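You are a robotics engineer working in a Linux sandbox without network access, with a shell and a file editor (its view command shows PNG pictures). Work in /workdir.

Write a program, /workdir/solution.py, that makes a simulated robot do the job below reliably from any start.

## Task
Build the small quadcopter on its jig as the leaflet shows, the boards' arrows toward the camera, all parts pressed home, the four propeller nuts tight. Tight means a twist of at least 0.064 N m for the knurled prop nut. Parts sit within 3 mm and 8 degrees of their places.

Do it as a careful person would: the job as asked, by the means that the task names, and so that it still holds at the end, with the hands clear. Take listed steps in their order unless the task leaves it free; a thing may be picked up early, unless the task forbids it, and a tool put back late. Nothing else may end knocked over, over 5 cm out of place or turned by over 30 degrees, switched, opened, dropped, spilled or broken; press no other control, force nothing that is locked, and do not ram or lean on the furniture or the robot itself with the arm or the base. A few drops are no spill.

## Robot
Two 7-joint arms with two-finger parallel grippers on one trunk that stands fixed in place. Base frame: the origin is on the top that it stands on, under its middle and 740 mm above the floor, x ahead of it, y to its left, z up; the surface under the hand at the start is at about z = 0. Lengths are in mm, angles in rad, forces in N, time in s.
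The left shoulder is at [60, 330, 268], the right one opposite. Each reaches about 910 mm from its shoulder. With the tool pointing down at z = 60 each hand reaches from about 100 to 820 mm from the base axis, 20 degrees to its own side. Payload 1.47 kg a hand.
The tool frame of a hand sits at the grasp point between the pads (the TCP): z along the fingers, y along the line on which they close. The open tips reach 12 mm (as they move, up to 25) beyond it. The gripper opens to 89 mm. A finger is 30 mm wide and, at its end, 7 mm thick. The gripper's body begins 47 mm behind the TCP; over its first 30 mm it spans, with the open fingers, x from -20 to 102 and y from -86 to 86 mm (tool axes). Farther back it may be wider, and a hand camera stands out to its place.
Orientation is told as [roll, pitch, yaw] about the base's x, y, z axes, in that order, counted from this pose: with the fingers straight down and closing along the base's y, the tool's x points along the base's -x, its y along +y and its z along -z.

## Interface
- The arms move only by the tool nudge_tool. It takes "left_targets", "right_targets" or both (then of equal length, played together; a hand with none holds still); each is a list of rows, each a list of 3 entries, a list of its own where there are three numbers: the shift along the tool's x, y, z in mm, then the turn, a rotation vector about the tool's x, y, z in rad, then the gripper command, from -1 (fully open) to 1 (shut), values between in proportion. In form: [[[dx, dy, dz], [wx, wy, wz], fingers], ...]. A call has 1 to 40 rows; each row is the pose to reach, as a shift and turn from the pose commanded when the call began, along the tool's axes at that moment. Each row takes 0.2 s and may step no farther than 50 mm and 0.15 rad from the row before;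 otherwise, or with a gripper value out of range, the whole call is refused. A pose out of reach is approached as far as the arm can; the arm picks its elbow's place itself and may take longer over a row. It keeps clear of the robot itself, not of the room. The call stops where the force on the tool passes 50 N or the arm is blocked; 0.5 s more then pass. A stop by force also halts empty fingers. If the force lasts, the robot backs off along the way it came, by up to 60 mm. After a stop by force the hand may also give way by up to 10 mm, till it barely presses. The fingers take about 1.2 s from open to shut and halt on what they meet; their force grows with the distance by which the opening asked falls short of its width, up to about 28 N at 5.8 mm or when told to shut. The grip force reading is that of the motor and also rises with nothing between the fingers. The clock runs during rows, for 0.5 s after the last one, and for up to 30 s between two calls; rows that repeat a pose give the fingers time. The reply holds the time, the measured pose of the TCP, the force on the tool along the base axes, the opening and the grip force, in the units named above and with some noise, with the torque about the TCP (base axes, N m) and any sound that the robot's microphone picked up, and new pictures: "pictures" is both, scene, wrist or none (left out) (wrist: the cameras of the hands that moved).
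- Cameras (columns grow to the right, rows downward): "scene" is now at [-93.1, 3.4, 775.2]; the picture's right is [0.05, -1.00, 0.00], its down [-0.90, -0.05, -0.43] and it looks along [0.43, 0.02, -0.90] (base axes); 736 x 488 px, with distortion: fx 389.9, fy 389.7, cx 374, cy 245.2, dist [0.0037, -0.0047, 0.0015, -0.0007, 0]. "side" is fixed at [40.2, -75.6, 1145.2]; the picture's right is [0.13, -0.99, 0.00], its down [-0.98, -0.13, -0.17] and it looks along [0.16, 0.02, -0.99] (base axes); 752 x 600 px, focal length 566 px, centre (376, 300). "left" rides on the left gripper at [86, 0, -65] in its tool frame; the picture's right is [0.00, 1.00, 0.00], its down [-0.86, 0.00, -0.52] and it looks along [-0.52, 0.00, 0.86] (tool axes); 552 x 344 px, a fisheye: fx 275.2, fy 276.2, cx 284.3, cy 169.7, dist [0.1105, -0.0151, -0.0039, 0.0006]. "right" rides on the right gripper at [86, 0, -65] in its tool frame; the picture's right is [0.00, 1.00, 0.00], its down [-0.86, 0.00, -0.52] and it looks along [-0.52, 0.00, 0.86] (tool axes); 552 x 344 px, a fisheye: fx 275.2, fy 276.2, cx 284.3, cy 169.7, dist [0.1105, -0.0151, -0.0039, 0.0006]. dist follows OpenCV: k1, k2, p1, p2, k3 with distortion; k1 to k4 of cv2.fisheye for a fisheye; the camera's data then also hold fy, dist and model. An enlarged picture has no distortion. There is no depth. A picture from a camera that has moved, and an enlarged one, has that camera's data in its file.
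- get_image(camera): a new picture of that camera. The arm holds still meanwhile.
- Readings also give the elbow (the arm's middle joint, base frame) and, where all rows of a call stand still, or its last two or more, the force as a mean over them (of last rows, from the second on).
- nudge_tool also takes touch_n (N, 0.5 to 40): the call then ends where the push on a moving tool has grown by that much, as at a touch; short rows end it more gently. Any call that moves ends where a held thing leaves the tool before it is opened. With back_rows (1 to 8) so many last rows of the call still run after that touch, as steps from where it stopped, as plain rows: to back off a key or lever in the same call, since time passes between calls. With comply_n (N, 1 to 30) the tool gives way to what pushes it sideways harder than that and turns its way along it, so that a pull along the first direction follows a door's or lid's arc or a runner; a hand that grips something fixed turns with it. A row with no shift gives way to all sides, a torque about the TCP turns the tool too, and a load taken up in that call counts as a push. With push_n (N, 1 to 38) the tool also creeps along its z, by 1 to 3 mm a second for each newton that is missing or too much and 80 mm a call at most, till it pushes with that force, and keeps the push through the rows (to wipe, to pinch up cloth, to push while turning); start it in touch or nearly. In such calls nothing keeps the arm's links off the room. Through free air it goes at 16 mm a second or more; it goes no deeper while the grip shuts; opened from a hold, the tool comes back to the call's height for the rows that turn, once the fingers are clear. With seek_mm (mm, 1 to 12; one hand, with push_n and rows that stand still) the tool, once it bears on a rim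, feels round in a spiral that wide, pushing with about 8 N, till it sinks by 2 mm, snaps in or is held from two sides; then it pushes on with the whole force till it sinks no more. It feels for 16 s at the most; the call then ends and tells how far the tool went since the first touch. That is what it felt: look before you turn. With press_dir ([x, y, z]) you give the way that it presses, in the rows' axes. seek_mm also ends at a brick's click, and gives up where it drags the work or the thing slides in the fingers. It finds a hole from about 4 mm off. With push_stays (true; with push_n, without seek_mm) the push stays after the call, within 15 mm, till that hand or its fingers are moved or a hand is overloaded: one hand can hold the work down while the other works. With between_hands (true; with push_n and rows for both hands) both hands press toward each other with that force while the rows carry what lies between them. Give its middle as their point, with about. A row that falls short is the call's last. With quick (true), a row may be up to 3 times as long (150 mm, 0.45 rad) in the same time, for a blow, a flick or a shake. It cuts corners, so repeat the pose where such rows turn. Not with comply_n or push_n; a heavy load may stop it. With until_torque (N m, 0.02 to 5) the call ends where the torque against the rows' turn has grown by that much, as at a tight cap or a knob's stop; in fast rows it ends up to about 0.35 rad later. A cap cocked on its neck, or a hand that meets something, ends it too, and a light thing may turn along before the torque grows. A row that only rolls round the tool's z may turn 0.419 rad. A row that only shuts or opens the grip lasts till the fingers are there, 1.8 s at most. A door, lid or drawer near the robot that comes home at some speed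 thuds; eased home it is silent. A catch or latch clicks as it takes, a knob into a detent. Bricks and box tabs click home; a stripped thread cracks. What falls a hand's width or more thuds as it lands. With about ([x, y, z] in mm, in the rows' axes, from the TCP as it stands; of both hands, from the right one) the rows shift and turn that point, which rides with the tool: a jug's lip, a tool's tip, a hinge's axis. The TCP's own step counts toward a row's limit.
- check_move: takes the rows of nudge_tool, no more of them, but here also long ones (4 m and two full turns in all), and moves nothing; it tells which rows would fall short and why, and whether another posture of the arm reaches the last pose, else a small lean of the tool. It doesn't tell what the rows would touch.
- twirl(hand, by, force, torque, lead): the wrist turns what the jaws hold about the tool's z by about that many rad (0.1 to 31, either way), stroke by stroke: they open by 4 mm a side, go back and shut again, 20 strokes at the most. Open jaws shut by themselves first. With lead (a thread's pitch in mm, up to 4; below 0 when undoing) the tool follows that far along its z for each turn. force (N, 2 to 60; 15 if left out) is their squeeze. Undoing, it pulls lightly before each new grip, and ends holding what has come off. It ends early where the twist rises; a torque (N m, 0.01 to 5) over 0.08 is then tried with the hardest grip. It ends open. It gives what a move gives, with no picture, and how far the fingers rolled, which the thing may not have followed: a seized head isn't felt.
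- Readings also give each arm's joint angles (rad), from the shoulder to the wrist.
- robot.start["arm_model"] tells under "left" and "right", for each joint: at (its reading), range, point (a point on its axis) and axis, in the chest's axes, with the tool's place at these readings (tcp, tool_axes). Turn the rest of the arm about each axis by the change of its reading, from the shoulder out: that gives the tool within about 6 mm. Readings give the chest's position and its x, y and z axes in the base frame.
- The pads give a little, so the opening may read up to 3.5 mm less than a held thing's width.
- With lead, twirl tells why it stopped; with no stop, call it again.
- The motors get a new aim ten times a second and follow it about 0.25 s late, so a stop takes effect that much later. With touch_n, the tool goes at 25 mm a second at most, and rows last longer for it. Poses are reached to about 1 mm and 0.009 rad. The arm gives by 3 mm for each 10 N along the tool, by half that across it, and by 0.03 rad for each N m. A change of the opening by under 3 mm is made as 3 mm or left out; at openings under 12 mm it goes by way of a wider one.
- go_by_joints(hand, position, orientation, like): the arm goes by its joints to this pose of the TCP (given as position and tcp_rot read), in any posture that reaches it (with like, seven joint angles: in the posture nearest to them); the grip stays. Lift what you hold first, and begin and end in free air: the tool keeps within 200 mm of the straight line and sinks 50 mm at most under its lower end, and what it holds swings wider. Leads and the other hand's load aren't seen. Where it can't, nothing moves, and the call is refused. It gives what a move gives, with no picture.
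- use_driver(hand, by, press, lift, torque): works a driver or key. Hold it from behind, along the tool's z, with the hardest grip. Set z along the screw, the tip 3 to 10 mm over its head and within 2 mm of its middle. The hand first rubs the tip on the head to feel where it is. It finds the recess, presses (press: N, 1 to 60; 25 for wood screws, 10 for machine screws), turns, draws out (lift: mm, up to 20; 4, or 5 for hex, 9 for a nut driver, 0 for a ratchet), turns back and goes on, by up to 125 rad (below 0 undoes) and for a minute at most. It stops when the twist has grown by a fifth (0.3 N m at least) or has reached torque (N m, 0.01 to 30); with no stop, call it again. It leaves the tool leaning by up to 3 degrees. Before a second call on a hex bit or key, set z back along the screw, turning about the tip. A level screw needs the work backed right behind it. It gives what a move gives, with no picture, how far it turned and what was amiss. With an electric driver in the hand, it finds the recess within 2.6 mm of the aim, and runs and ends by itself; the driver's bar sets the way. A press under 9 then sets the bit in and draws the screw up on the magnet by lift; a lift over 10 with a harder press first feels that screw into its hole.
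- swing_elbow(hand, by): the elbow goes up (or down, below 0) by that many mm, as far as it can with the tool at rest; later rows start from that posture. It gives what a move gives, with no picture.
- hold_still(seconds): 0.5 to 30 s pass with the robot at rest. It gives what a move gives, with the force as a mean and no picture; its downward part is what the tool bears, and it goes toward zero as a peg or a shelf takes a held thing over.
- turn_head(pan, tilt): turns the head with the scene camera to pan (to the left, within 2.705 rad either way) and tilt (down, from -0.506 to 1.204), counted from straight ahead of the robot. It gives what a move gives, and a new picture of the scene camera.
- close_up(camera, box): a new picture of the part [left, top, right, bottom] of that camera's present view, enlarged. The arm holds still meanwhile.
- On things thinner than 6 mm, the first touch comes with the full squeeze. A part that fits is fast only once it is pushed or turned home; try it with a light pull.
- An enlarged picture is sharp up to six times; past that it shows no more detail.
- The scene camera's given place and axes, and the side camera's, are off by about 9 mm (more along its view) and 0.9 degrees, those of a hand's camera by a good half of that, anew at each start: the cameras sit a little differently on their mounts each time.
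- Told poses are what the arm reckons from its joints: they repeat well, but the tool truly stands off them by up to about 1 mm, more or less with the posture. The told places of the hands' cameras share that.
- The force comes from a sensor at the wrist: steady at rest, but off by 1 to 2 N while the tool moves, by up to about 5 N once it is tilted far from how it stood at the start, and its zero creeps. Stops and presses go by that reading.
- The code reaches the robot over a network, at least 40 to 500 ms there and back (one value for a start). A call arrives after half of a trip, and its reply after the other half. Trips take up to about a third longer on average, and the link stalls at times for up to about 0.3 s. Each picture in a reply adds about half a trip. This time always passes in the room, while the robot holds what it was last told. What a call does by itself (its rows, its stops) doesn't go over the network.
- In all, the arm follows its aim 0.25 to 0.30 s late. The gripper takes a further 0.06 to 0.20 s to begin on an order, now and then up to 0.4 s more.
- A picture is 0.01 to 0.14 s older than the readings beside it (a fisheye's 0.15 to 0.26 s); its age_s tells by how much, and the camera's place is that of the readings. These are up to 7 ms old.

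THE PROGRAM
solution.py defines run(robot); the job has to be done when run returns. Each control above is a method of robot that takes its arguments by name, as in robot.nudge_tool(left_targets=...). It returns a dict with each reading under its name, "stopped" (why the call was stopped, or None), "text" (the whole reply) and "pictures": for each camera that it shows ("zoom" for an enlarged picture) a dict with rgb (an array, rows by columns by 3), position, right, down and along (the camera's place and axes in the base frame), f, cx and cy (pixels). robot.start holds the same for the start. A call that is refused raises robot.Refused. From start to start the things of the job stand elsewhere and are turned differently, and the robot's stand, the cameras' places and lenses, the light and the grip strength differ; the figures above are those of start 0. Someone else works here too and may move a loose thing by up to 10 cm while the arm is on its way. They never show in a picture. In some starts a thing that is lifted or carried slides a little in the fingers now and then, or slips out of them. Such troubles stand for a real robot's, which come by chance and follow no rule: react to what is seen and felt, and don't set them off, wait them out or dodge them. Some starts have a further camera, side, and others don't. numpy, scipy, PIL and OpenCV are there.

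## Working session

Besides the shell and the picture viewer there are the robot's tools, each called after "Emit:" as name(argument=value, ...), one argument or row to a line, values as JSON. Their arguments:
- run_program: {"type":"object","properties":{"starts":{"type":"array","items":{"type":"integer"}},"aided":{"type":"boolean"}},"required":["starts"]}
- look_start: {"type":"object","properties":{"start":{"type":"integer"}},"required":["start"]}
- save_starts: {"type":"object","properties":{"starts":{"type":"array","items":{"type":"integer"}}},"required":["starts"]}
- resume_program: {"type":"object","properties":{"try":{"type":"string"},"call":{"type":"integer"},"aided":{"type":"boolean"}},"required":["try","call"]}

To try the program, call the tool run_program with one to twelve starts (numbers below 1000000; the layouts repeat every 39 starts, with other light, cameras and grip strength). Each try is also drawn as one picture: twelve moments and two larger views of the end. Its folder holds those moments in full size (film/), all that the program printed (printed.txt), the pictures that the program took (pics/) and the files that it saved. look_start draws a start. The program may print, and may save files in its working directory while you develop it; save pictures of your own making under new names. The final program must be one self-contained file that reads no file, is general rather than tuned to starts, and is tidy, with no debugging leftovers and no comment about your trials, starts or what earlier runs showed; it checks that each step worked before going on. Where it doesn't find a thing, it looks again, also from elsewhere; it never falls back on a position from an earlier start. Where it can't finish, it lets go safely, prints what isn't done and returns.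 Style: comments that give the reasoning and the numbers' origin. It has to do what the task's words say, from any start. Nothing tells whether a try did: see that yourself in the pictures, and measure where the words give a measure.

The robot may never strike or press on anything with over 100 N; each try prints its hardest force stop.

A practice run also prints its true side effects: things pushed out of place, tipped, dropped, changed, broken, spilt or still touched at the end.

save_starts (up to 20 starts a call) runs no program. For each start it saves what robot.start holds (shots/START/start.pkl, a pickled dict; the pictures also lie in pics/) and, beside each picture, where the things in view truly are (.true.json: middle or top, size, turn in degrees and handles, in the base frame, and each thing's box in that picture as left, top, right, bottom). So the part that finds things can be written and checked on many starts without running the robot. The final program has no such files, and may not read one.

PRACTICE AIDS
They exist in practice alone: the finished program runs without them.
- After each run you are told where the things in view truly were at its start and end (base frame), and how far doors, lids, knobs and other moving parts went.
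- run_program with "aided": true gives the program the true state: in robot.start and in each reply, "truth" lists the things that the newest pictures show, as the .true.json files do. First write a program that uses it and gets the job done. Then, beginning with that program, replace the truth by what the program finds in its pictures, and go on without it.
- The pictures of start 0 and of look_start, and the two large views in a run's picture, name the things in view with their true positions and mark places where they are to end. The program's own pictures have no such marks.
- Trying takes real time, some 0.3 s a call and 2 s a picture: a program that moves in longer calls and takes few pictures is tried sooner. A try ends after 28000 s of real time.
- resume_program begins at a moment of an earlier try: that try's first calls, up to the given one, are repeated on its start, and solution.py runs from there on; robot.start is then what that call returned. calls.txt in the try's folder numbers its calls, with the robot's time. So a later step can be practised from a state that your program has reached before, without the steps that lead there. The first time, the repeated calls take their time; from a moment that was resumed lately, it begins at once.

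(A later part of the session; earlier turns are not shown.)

View /workdir/v/a.png

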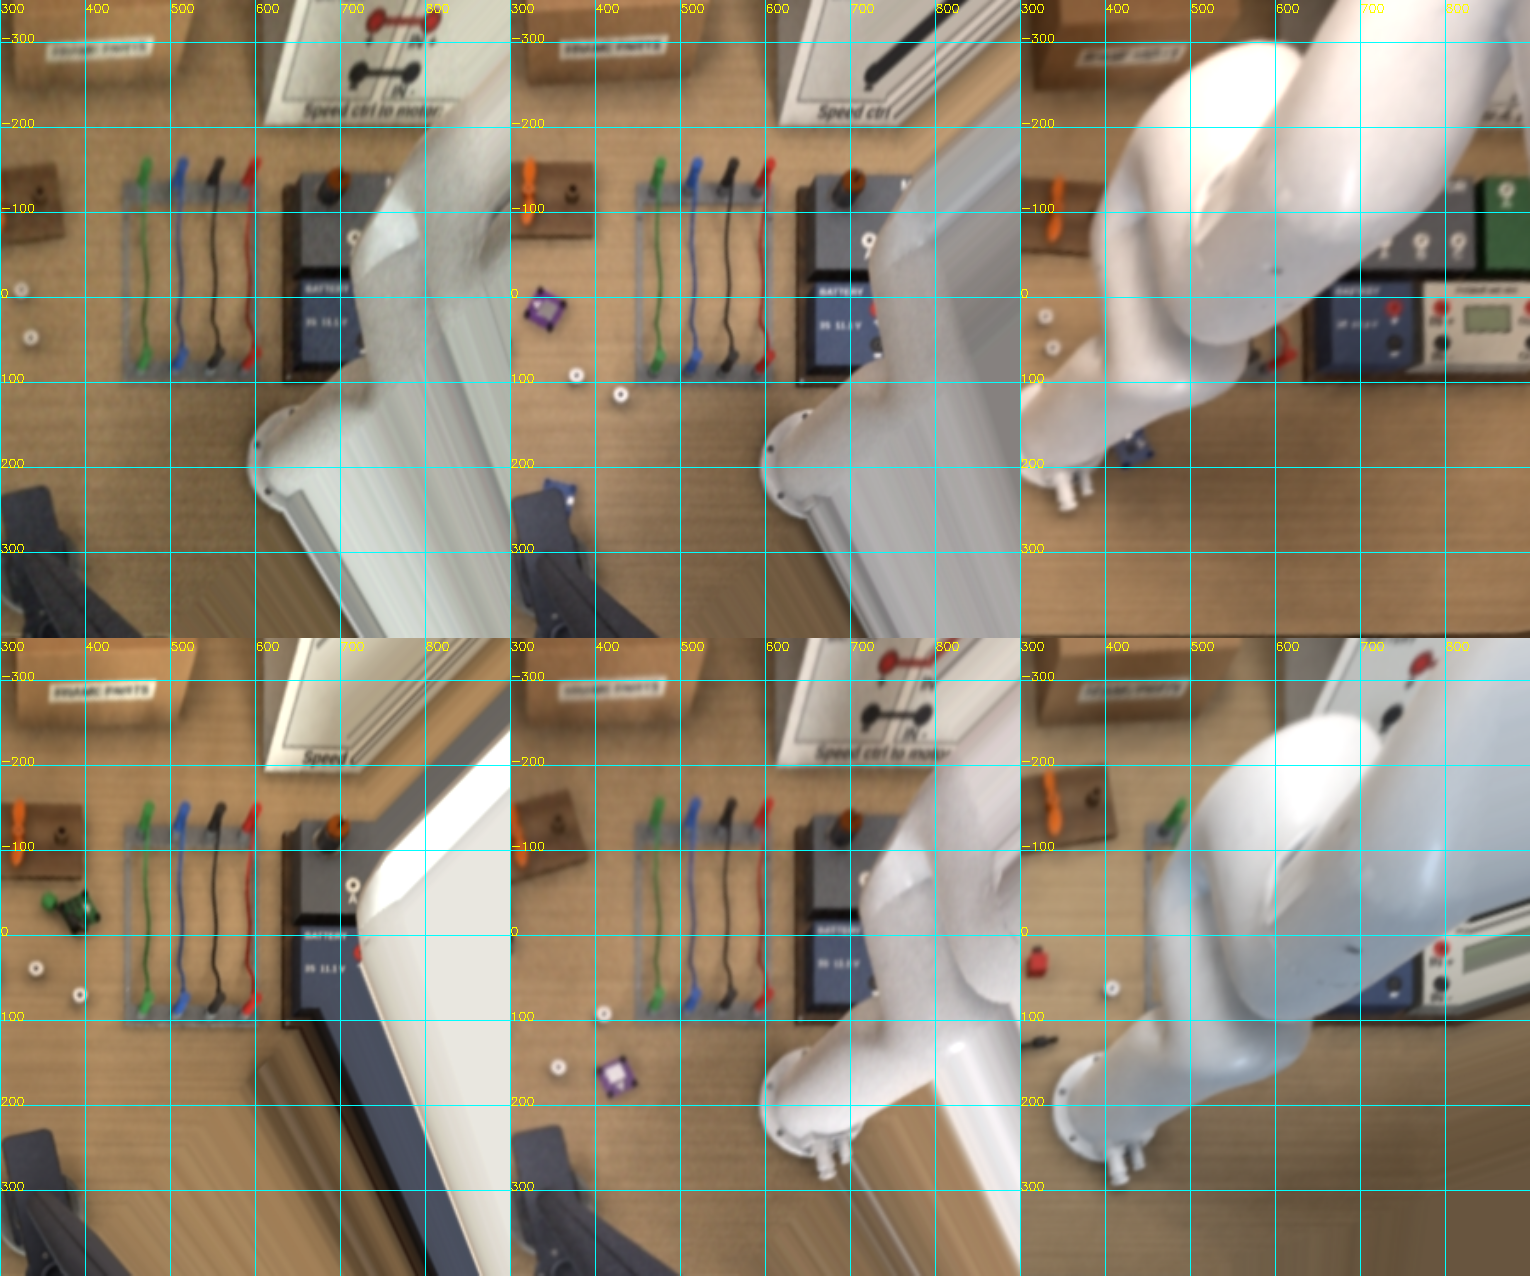

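```bash
cd /workdir && wc -l src/* dev/*
```

```text
    75 src/10_geometry.py
   155 src/20_shapes.py
   224 src/30_vision.py
   205 src/40_models.py
   234 src/45_finding.py
   220 src/50_arm.py
   150 src/55_room.py
   118 src/58_moving.py
   243 src/60_seeing.py
   231 src/70_planning.py
   242 src/75_handling.py
    78 src/80_job.py
    29 dev/ba0.py
    17 dev/base0.py
    31 dev/cal8.py
    17 dev/chroma.py
    49 dev/dv.py
    58 dev/exp1.py
    20 dev/exp10.py
     4 dev/exp11.py
    22 dev/exp2.py
    28 dev/exp3.py
    30 dev/exp4.py
    79 dev/exp5.py
     9 dev/exp6.py
    22 dev/exp7.py
    26 dev/exp8.py
    26 dev/exp9.py
    33 dev/fitframe.py
    22 dev/fitframe2.py
    34 dev/fitparts.py
    11 dev/fitparts2.py
    37 dev/fitparts3.py
     8 dev/frame_fit.pkl
     9 dev/frame_fit2.pkl
     1 dev/frames.pkl
    18 dev/frames.py
     9 dev/geo0.py
    14 dev/grip.py
   113 dev/hooks.py
    18 dev/jig.py
    20 dev/kin0.py
    12 dev/kin1.py
    10 dev/kin2.py
    11 dev/leaf.py
     2 dev/m8.pkl
     2 dev/m_right0.npy
    11 dev/map.py
     8 dev/ov.py
     6 dev/st.py
     9 dev/stats.py
    15 dev/surv.py
     7 dev/t2.py
    18 dev/t3.py
    27 dev/t_all.py
    15 dev/t_box.py
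    12 dev/t_he.py
    17 dev/t_leaf.py
    18 dev/t_leaf2.py
    15 dev/t_leaf3.py
    54 dev/t_plan.py
    20 dev/t_post.py
    11 dev/t_unex.py
    23 dev/tints.py
    15 dev/top0.py
    11 dev/wood.py
  3338 total
```

```bash
cd /workdir && cat src/10_geometry.py src/20_shapes.py src/30_vision.py
```

```text
import collections
import contextlib
import copy
import functools
import heapq
import itertools

import cv2
import numpy as np
from scipy import ndimage, spatial
from scipy.optimize import least_squares
from scipy.spatial.transform import Rotation

# ---------------------------------------------------------------------------------------------
# Poses: 4x4 matrices, lengths in mm.
# ---------------------------------------------------------------------------------------------

FINGERS_DOWN = np.diag([-1.0, 1.0, -1.0, 1.0])      # the tool's axes at roll = pitch = yaw = 0


def shift(x=0.0, y=0.0, z=0.0):
    pose = np.eye(4)
    pose[:3, 3] = x, y, z
    return pose


def turn(x=0.0, y=0.0, z=0.0):
    """The pose turned by this rotation vector."""
    pose = np.eye(4)
    pose[:3, :3] = cv2.Rodrigues(np.array([x, y, z], float))[0]
    return pose


def inverse(pose):
    back = np.eye(4)
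    back[:3, :3] = pose[:3, :3].T
    back[:3, 3] = -pose[:3, :3].T @ pose[:3, 3]
    return back


def carry(pose, points):
    return np.asarray(points, float) @ pose[:3, :3].T + pose[:3, 3]


def as_pose(step):
    """Six numbers (shift, rotation vector) as a pose."""
    return shift(*step[:3]) @ turn(*step[3:])


def as_step(pose):
    return np.r_[pose[:3, 3], Rotation.from_matrix(pose[:3, :3]).as_rotvec()]


def heading(pose):
    return np.arctan2(pose[1, 0], pose[0, 0])


def lean(pose):
    """Angle between the pose's z axis and the vertical."""
    return np.arccos(np.clip(pose[2, 2], -1.0, 1.0))


def levelled(tool):
    """The orientation with the fingers straight down that closes the same way as this tool."""
    return turn(z=np.arctan2(-tool[0, 1], tool[1, 1])) @ FINGERS_DOWN


def wrap(angle, period=2 * np.pi):
    return (angle + period / 2) % period - period / 2


def unit(vectors):
    return vectors / np.maximum(np.linalg.norm(vectors, axis=-1, keepdims=True), 1e-9)


# ---------------------------------------------------------------------------------------------
# Shapes: every thing is a few boxes and cylinders. They give the edges to look for in a picture,
# tell which edges are hidden, and serve for the clearance checks.
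# ---------------------------------------------------------------------------------------------

CORNERS = (1, 1), (1, -1), (-1, -1), (-1, 1)


class Solid:
    """A box or cylinder, maybe with a bore, along the z of its own pose.

    edges names those that show in pictures: t(op), b(ottom), s(ides), h (the bore's upper rim).
    """

    def __init__(self, is_round, pose, half, bore, edges):
        self.is_round, self.pose, self.edges = is_round, pose, edges
        self.half = np.array(half, float)
        self.bore = None if bore is None else np.array(bore, float)
        self.back = inverse(pose)

    def moved(self, pose):
        return Solid(self.is_round, pose @ self.pose, self.half, self.bore, self.edges)

    def corners(self, margin=0.0):
        """The corners of its hull; a cylinder counts as a twelve-sided prism."""
        angle = np.arange(12) * np.pi / 6
        base = np.c_[np.cos(angle), np.sin(angle)] if self.is_round else np.array(CORNERS)
        return carry(self.pose, np.vstack([np.insert(base, 2, z, 1) for z in (-1, 1)])
                     * (self.half + margin))

    def rim(self, half, z, pitch):
        if self.is_round:
            count = max(8, int(2 * np.pi * half[0] / pitch))
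            angle = np.arange(count) * 2 * np.pi / count
            c, s = np.cos(angle), np.sin(angle)
            return [(np.c_[half[0] * c, half[0] * s, np.full(count, z)], np.c_[-s, c, 0 * c])]
        corners = [(half[0] * a, half[1] * b, z) for a, b in ((1, 1), (-1, 1), (-1, -1), (1, -1))]
        return [self._line(corners[i - 1], corners[i], pitch) for i in range(4)]

    @staticmethod
    def _line(start, end, pitch):
        along = np.subtract(end, start)
        count = max(1, int(np.linalg.norm(along) / pitch - 0.37))
        share = (np.arange(count)[:, None] + 1.0) / (count + 1)
        return start + share * along, np.tile(unit(along), (count, 1))

    def outline(self, eye, pitch):
        """Points on the edges, and the edges' directions, as seen from eye."""
        x, y, z = self.half
        curves = []
        if "t" in self.edges:
            curves += self.rim(self.half, z, pitch)
        if "b" in self.edges:
            curves += self.rim(self.half, -z, pitch)
        if "h" in self.edges:
            curves += self.rim(self.bore, z, pitch)
        if "s" in self.edges:
            feet = [(x, y), (-x, y), (-x, -y), (x, -y)]
            if self.is_round:
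                ex, ey, _ = carry(self.back, eye)
                spread = np.arccos(min(1.0, x / max(np.hypot(ex, ey), 1e-6)))
                feet = [(x * np.cos(a), x * np.sin(a))
                        for a in np.arctan2(ey, ex) + np.array([spread, -spread])]
            curves += [self._line((a, b, -z), (a, b, z), pitch) for a, b in feet]
        return [(carry(self.pose, p), t @ self.pose[:3, :3].T) for p, t in curves]

    def _crossing(self, half, start, ray):
        """Where rays enter and leave the endless prism of this cross-section."""
        if self.is_round:
            a = (ray[:, :2] ** 2).sum(1) + 1e-12
            b = (ray[:, :2] * start[:, :2]).sum(1)
            root = b * b - a * ((start[:, :2] ** 2).sum(1) - half[0] ** 2)
            gap = np.sqrt(np.abs(root)) * np.sign(root)
            return (-b - gap) / a, (-b + gap) / a
        ends = (np.array([-1, 1])[:, None, None] * half[:2] - start[:, :2]) / ray[:, :2]
        return ends.min(0).max(1), ends.max(0).min(1)

    def hides(self, points, eye):
        """Which points the solid hides from eye; it is shrunk a little to spare its own edges."""
        start = carry(self.back, points)
        ray = carry(self.back, eye) - start + 1e-9
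        near, far = self._crossing(self.half - 0.05, start, ray)
        ends = (np.array([[-1], [1]]) * (self.half[2] - 0.05) - start[:, 2]) / ray[:, 2]
        near = np.maximum(np.maximum(near, ends.min(0)), 0.0)
        far = np.minimum(np.minimum(far, ends.max(0)), 1.0)
        hit = near < far
        if self.bore is not None:
            enter, leave = self._crossing(self.bore + 0.05, start, ray)
            hit &= (enter > near) | (leave < far)
        return hit

    def distance(self, points):
        """How far points lie outside the solid (below 0: inside)."""
        p = np.abs(carry(self.back, points))
        if self.is_round:
            radial = np.hypot(p[:, 0], p[:, 1])
            out = np.c_[radial - self.half[0], p[:, 2] - self.half[2]]
            if self.bore is not None:
                out[:, 0] = np.maximum(out[:, 0], self.bore[0] - radial)
        else:
            out = p - self.half
        return np.linalg.norm(np.maximum(out, 0), axis=1) + np.minimum(out.max(1), 0)


def box(length, width, low, high, at=(0, 0), wall=None, edges="tbs"):
    half = np.array([length / 2, width / 2, (high - low) / 2])
    bore = None if wall is None else half - wall
    return Solid(False, shift(*at, (low + high) / 2), half, bore, edges)


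def cylinder(diameter, low, high, at=(0, 0), bore=None, edges="tbs"):
    half = diameter / 2, diameter / 2, (high - low) / 2
    return Solid(True, shift(*at, (low + high) / 2), half, bore and [bore / 2] * 3, edges)


def rod(start, end, diameter):
    """A cylinder between two points, reaching a radius beyond each."""
    along = np.subtract(end, start, dtype=float)
    tip = unit(np.cross([0, 0, 1], along + 1e-6)) * np.arccos(unit(along)[2])
    solid = cylinder(diameter, -diameter / 2, np.linalg.norm(along) + diameter / 2)
    return solid.moved(shift(*start) @ turn(*tip))


def placed(shape, pose):
    return [solid.moved(pose) for solid in shape]


def cloud_of(shape, pitch=2.0):
    """Points all over a shape's surface, about pitch apart."""
    points = []
    for solid in shape:
        spans = [np.linspace(-half, half, int(2 * half / pitch) + 2) for half in solid.half]
        inside = np.stack(np.meshgrid(*spans), -1).reshape(-1, 3)
        if solid.is_round:
            radius = np.hypot(inside[:, :1], inside[:, 1:2]) + 1e-9
            inside[:, :2] *= np.clip(radius, 0 if solid.bore is None else solid.bore[0],
                                     solid.half[0]) / radius
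        elif solid.bore is not None:
            inside = inside[(np.abs(inside[:, :2]) >= solid.bore[:2]).any(1)]
        inside = carry(solid.pose, inside)
        inside = inside[solid.distance(inside) > -0.1]
        points.append(inside[np.unique(np.rint(inside * 1.5 / pitch), axis=0, return_index=True)[1]])
    return np.vstack(points)


def visible_edges(shape, eye, pitch, screens=()):
    """Edge points and directions of a shape that eye sees; screens are other solids in the way."""
    curves = [curve for solid in shape for curve in solid.outline(eye, pitch)]
    points, tangents = (np.vstack(column) for column in zip(*curves))
    seen = np.ones(len(points), bool)
    for solid in list(shape) + list(screens):
        seen &= ~solid.hides(points, eye)
    return points, tangents, seen


# ---------------------------------------------------------------------------------------------
# Measuring: a shape is laid over the edges of enlarged pictures.
# ---------------------------------------------------------------------------------------------

# The logarithms of red / green and blue / green of the table's wood under white light.
WOOD_RATIOS = np.array([0.21, -0.31])
# Middle and half width of a hue in degrees, and its least saturation. Glare pales the boards.
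HUES = {"red": (0, 14, 0.42), "orange": (22, 14, 0.68), "yellow": (48, 13, 0.62), "green": (120, 38, 0.1),
        "teal": (173, 24, 0.25), "blue": (218, 25, 0.12), "purple": (278, 32, 0.1)}


def wood_colour(rgb, guess=WOOD_RATIOS, spread=0.12):
    """The softened picture, its colour ratios, and the commonest of them near the guess."""
    soft = cv2.GaussianBlur(np.asarray(rgb, np.float32), (0, 0), 1.0) + 4
    ratios = np.log(soft[..., ::2] / soft[..., 1:2])
    counts, *bins = np.histogram2d(*(ratios[::2, ::2] - guess).reshape(-1, 2).T,
                                   bins=31, range=[(-0.2, 0.2)] * 2)
    casts = np.stack(np.meshgrid(*[(b[1:] + b[:-1]) / 2 for b in bins], indexing="ij"), -1)
    counts = (ndimage.gaussian_filter(counts, 1.5) + 1) * np.exp(-(casts ** 2).sum(2) / 2 / spread ** 2)
    return soft, ratios, guess + casts.reshape(-1, 2)[counts.argmax()]


class View:
    """An enlarged (so undistorted) picture.

    correction moves the told camera to where it is, screens are solids that block the sight,
    and wood is the table's colour as this camera usually shows it.
    """

    def __init__(self, picture, correction=np.eye(4), screens=(), wood=WOOD_RATIOS):
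        told = shift(*picture["position"])
        axes = np.column_stack([picture["right"], picture["down"], picture["along"]])
        told[:3, :3] = Rotation.from_matrix(axes).as_matrix()
        self.pose = correction @ told
        self.eye = self.pose[:3, 3]
        self.f = picture["f"]
        self.centre = np.array([picture["cx"], picture["cy"]]) - 0.5
        self.rgb = np.asarray(picture["rgb"], np.float32)
        self.size = np.array(self.rgb.shape[1::-1])
        self.smooth = cv2.GaussianBlur(self.rgb, (0, 0), 0.8)
        self.screens, self.wood = list(screens), wood
        self._fields, self._tints = {}, None

    def project(self, points):
        p = (np.asarray(points, float) - self.eye) @ self.pose[:3, :3]
        return self.centre + self.f * p[..., :2] / np.maximum(p[..., 2:], 1.0)

    def on_level(self, pixels, z):
        """The points at height z that show at these pixels."""
        flat = (np.asarray(pixels, float) - self.centre) / self.f
        rays = np.concatenate([flat, np.ones(flat.shape[:-1] + (1,))], -1) @ self.pose[:3, :3].T
        return self.eye + rays * (z - self.eye[2]) / rays[..., 2:]

    def scale(self, point):
        """Pixels for a millimetre at that point."""
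        return self.f / np.linalg.norm(point - self.eye)

    def shows(self, pixels, margin=0):
        return np.all((pixels >= margin) & (pixels <= self.size - 1 - margin), axis=-1)

    def lookup(self, mask, points):
        """A mask's values at these points; False outside the picture."""
        pixels = self.project(points)
        u, v = np.moveaxis(np.clip(np.rint(pixels), 0, self.size - 1).astype(int), -1, 0)
        return mask[v, u] & self.shows(pixels)

    def covered(self, solids, margin=0.0):
        """The mask of what these solids cover, each taken as convex and widened by margin mm."""
        mask = np.zeros(self.size[::-1], np.uint8)
        for solid in solids:
            corners = solid.corners(margin)
            if np.all((corners - self.eye) @ self.pose[:3, 2] > 5):
                hull = cv2.convexHull(np.clip(self.project(corners), -9000, 9000).astype(np.int32))
                cv2.fillConvexPoly(mask, hull, 1)
        return mask > 0

    def sample(self, pixels):
        where = np.asarray(pixels, np.float32)
        grid = where.reshape(-1, where.shape[-2] if where.ndim > 2 else 1, 2)
        colours = cv2.remap(self.smooth, grid, None, cv2.INTER_LINEAR,
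                            borderMode=cv2.BORDER_REPLICATE)
        return colours.reshape(where.shape[:-1] + (3,))

    def edge_field(self, shrink):
        """The edges' directions as doubled angles (complex, length up to 1) in a shrunk picture.

        Contrast counts relative to brightness, so that an edge in shadow weighs as much.
        """
        if shrink not in self._fields:
            soft = np.log(cv2.GaussianBlur(self.rgb, (0, 0), 0.4 + 0.45 * shrink) + 20)
            soft = soft[::shrink, ::shrink]
            gx, gy = (cv2.Sobel(soft, cv2.CV_32F, a, 1 - a, scale=1 / 8) for a in (1, 0))
            weight = 1 / ((gx * gx + gy * gy).sum(2) + 0.05 ** 2)
            self._fields[shrink] = ((gx + 1j * gy) ** 2).sum(2) * weight
        return self._fields[shrink]

    def tint(self, name):
        """The mask of a colour. The table's wood serves as the reference for light and cast."""
        if self._tints is None:
            soft, ratios, table = wood_colour(self.rgb, self.wood, 0.06)
            wood = (np.linalg.norm(ratios - table, axis=2) < 0.13).astype(np.float32)
            small = cv2.resize(np.dstack([wood * soft[..., 1], wood]), None, fx=0.125, fy=0.125,
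                               interpolation=cv2.INTER_AREA)
            small = cv2.GaussianBlur(small, (0, 0), 4) + 0.02 * small.mean((0, 1)) + 1e-6
            light = cv2.resize(small[..., 0] / small[..., 1], tuple(self.size))
            balance = np.exp(np.insert(WOOD_RATIOS - table, 1, 0)).astype(np.float32)
            hue, strength, value = cv2.split(cv2.cvtColor(soft * balance, cv2.COLOR_RGB2HSV))
            self._tints = {key: (np.abs(wrap(hue - middle, 360)) < span) & (strength > least)
                           for key, (middle, span, least) in HUES.items()}
            self._tints.update(pale=(strength < 0.22) & (value > 0.95 * light), wood=wood > 0,
                               black=value < 0.8 * light,
                               dark=((strength < 0.22) | self._tints["blue"]) & (value < 1.05 * light))
        return self._tints[name]

    def edges_of(self, shape, pose, pitch):
        """The shape's visible edge points (its own frame), their pixels and normals."""
        back = inverse(pose)
        points, tangents, seen = visible_edges(shape, carry(back, self.eye), pitch,
                                               placed(self.screens, back))
        pixels = self.project(carry(pose, points))
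        run = self.project(carry(pose, points + 0.05 * tangents)) - pixels
        # An edge that points at the camera has no direction in the picture.
        seen &= np.linalg.norm(run, axis=1) > 0.015 * self.scale(pose[:3, 3])
        seen &= self.shows(pixels, 4)
        return points[seen], pixels[seen], unit(run[seen])[:, ::-1] * [1, -1]

    def nearest_edges(self, pixels, normals, reach):
        """For each pixel, how far along its normal the likeliest edge lies (nan: none)."""
        offsets = np.arange(-int(reach) - 2, int(reach) + 3)
        line = pixels[:, None] + offsets[:, None] * normals[:, None]
        aside = normals[:, None, ::-1] * [1, -1]
        profile = sum(self.sample(line + k * aside) for k in (-2, -1, 0, 1, 2)) / 5
        slope = np.linalg.norm(profile[:, 2:] - profile[:, :-2], axis=2) / 2
        before, here, after = slope[:, :-2], slope[:, 1:-1], slope[:, 2:]
        contrast = here / (profile[:, 2:-2].mean(2) + 20)
        peak = (here > before) & (here >= after) & (contrast > 0.02)
        where = offsets[2:-2] + 0.5 * (after - before) / np.maximum(2 * here - before - after, 1e-6)
        merit = peak * contrast / (contrast + 0.05) * np.exp(-2 * (np.clip(where / reach, -3, 3)) ** 2)
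        rows, best = np.arange(len(pixels)), merit.argmax(1)
        return np.where(merit[rows, best] > 0, where[rows, best], np.nan)


def search(view, shape, poses, reach, grain=0.5):
    """Slides each pose over its level by up to reach mm; gives (score, pose), the best first."""
    scale = view.scale(poses[0][:3, 3])
    shrink = max(1, int(round(scale * grain)))
    span = int(reach * scale / shrink) + 1
    field = np.pad(view.edge_field(shrink), span + 1)
    found = []
    for pose in poses:
        _, pixels, normals = view.edges_of(shape, pose, 4 * grain)
        if len(pixels) < 10:
            continue
        total = np.zeros((2 * span + 1,) * 2, np.complex64)
        wanted = ((normals[:, 0] - 1j * normals[:, 1]) ** 2).astype(np.complex64)
        for (u, v), direction in zip(np.rint(pixels / shrink).astype(int) + 1, wanted):
            total += field[v:v + 2 * span + 1, u:u + 2 * span + 1] * direction
        v, u = np.unravel_index(total.real.argmax(), total.shape)
        middle = carry(pose, np.mean([solid.pose[:3, 3] for solid in shape], 0))
        moved = view.on_level(view.project(middle) + shrink * (np.array([u, v]) - span), middle[2])
        found.append((total.real[v, u] / len(pixels), shift(*(moved - middle)) @ pose))
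    return sorted(found, key=lambda entry: -entry[0])


class Fit:
    """A measured pose. share: how much of the outline lies on edges; info: inverse covariance."""

    def __init__(self, pose, share, info):
        self.pose, self.share, self.info = pose, share, info


def refine(views, shape, pose, slack, axes=None, start=None, reaches=(1.6, 1.0, 0.6, 0.4, 0.4), pitch=1.0):
    """Fits the pose to the edges of the views.

    slack: how far it may lie from the given pose, as three shifts and three turns along axes
    (by default the base's axes at the shape's origin). start: a better first guess.
    reaches: how far, in mm, edges are looked for in each round.
    """
    axes = shift(*pose[:3, 3]) if axes is None else axes
    local, slack = inverse(axes) @ pose, np.asarray(slack, float)
    step = np.zeros(6) if start is None else as_step(inverse(axes) @ start @ inverse(local))
    probes = np.diag([0.02] * 3 + [0.0005] * 3)
    for reach in reaches:
        info, pull, hits, total = np.zeros((6, 6)), np.zeros(6), 0, 0
        for view in views:
            pose = axes @ as_pose(step) @ local
            points, pixels, normals = view.edges_of(shape, pose, pitch)
            if not len(points):
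                continue
            scale = view.scale(carry(pose, points.mean(0)))
            span = max(2.0, reach * scale)
            error = view.nearest_edges(pixels, normals, span)
            weight = np.nan_to_num(np.clip(1 - (error / span) ** 2, 0, 1) ** 2)
            hits += np.sum(np.abs(error) < max(1.0, 0.25 * scale))
            total += len(points)
            slopes = np.column_stack([
                ((view.project(carry(axes @ as_pose(step + probe) @ local, points)) - pixels)
                 * normals).sum(1) / probe.sum() for probe in probes])
            # Neighbouring points share their errors, so each counts as no better than 0.3 mm.
            weight /= max(1.0, 0.3 * scale) ** 2
            info += slopes.T @ (slopes * weight[:, None])
            pull += slopes.T @ (np.nan_to_num(error) * weight)
        share = hits / max(total, 20)
        step = step + np.linalg.solve(info + np.diag(slack ** -2.0), pull - step / slack ** 2)
    return Fit(axes @ as_pose(step) @ local, share, info)


def best_fit(view, shape, poses, reach, slack, axes=None):
    """The fit from the first pose if it convinces; else the best from all, each slid by up to reach.

    One picture hardly tells a shift along its sight, so a fit has to earn each millimetre that
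    it lies from the first pose, a sideways one more than one in height.
    """
    def worth(fit):
        x, y, z = (fit.pose - poses[0])[:3, 3]
        return fit.share - 0.04 * np.hypot(x, y) - 0.015 * abs(z)

    fits = [refine([view], shape, poses[0], slack, axes)]
    if fits[0].share < 0.75:
        starts = search(view, shape, poses[:1], reach, 0.3) + search(view, shape, poses[1:] or poses, reach, 0.3)[:4]
        fits += [refine([view], shape, start, slack, axes) for _, start in starts]
    return max(fits, key=worth)
```

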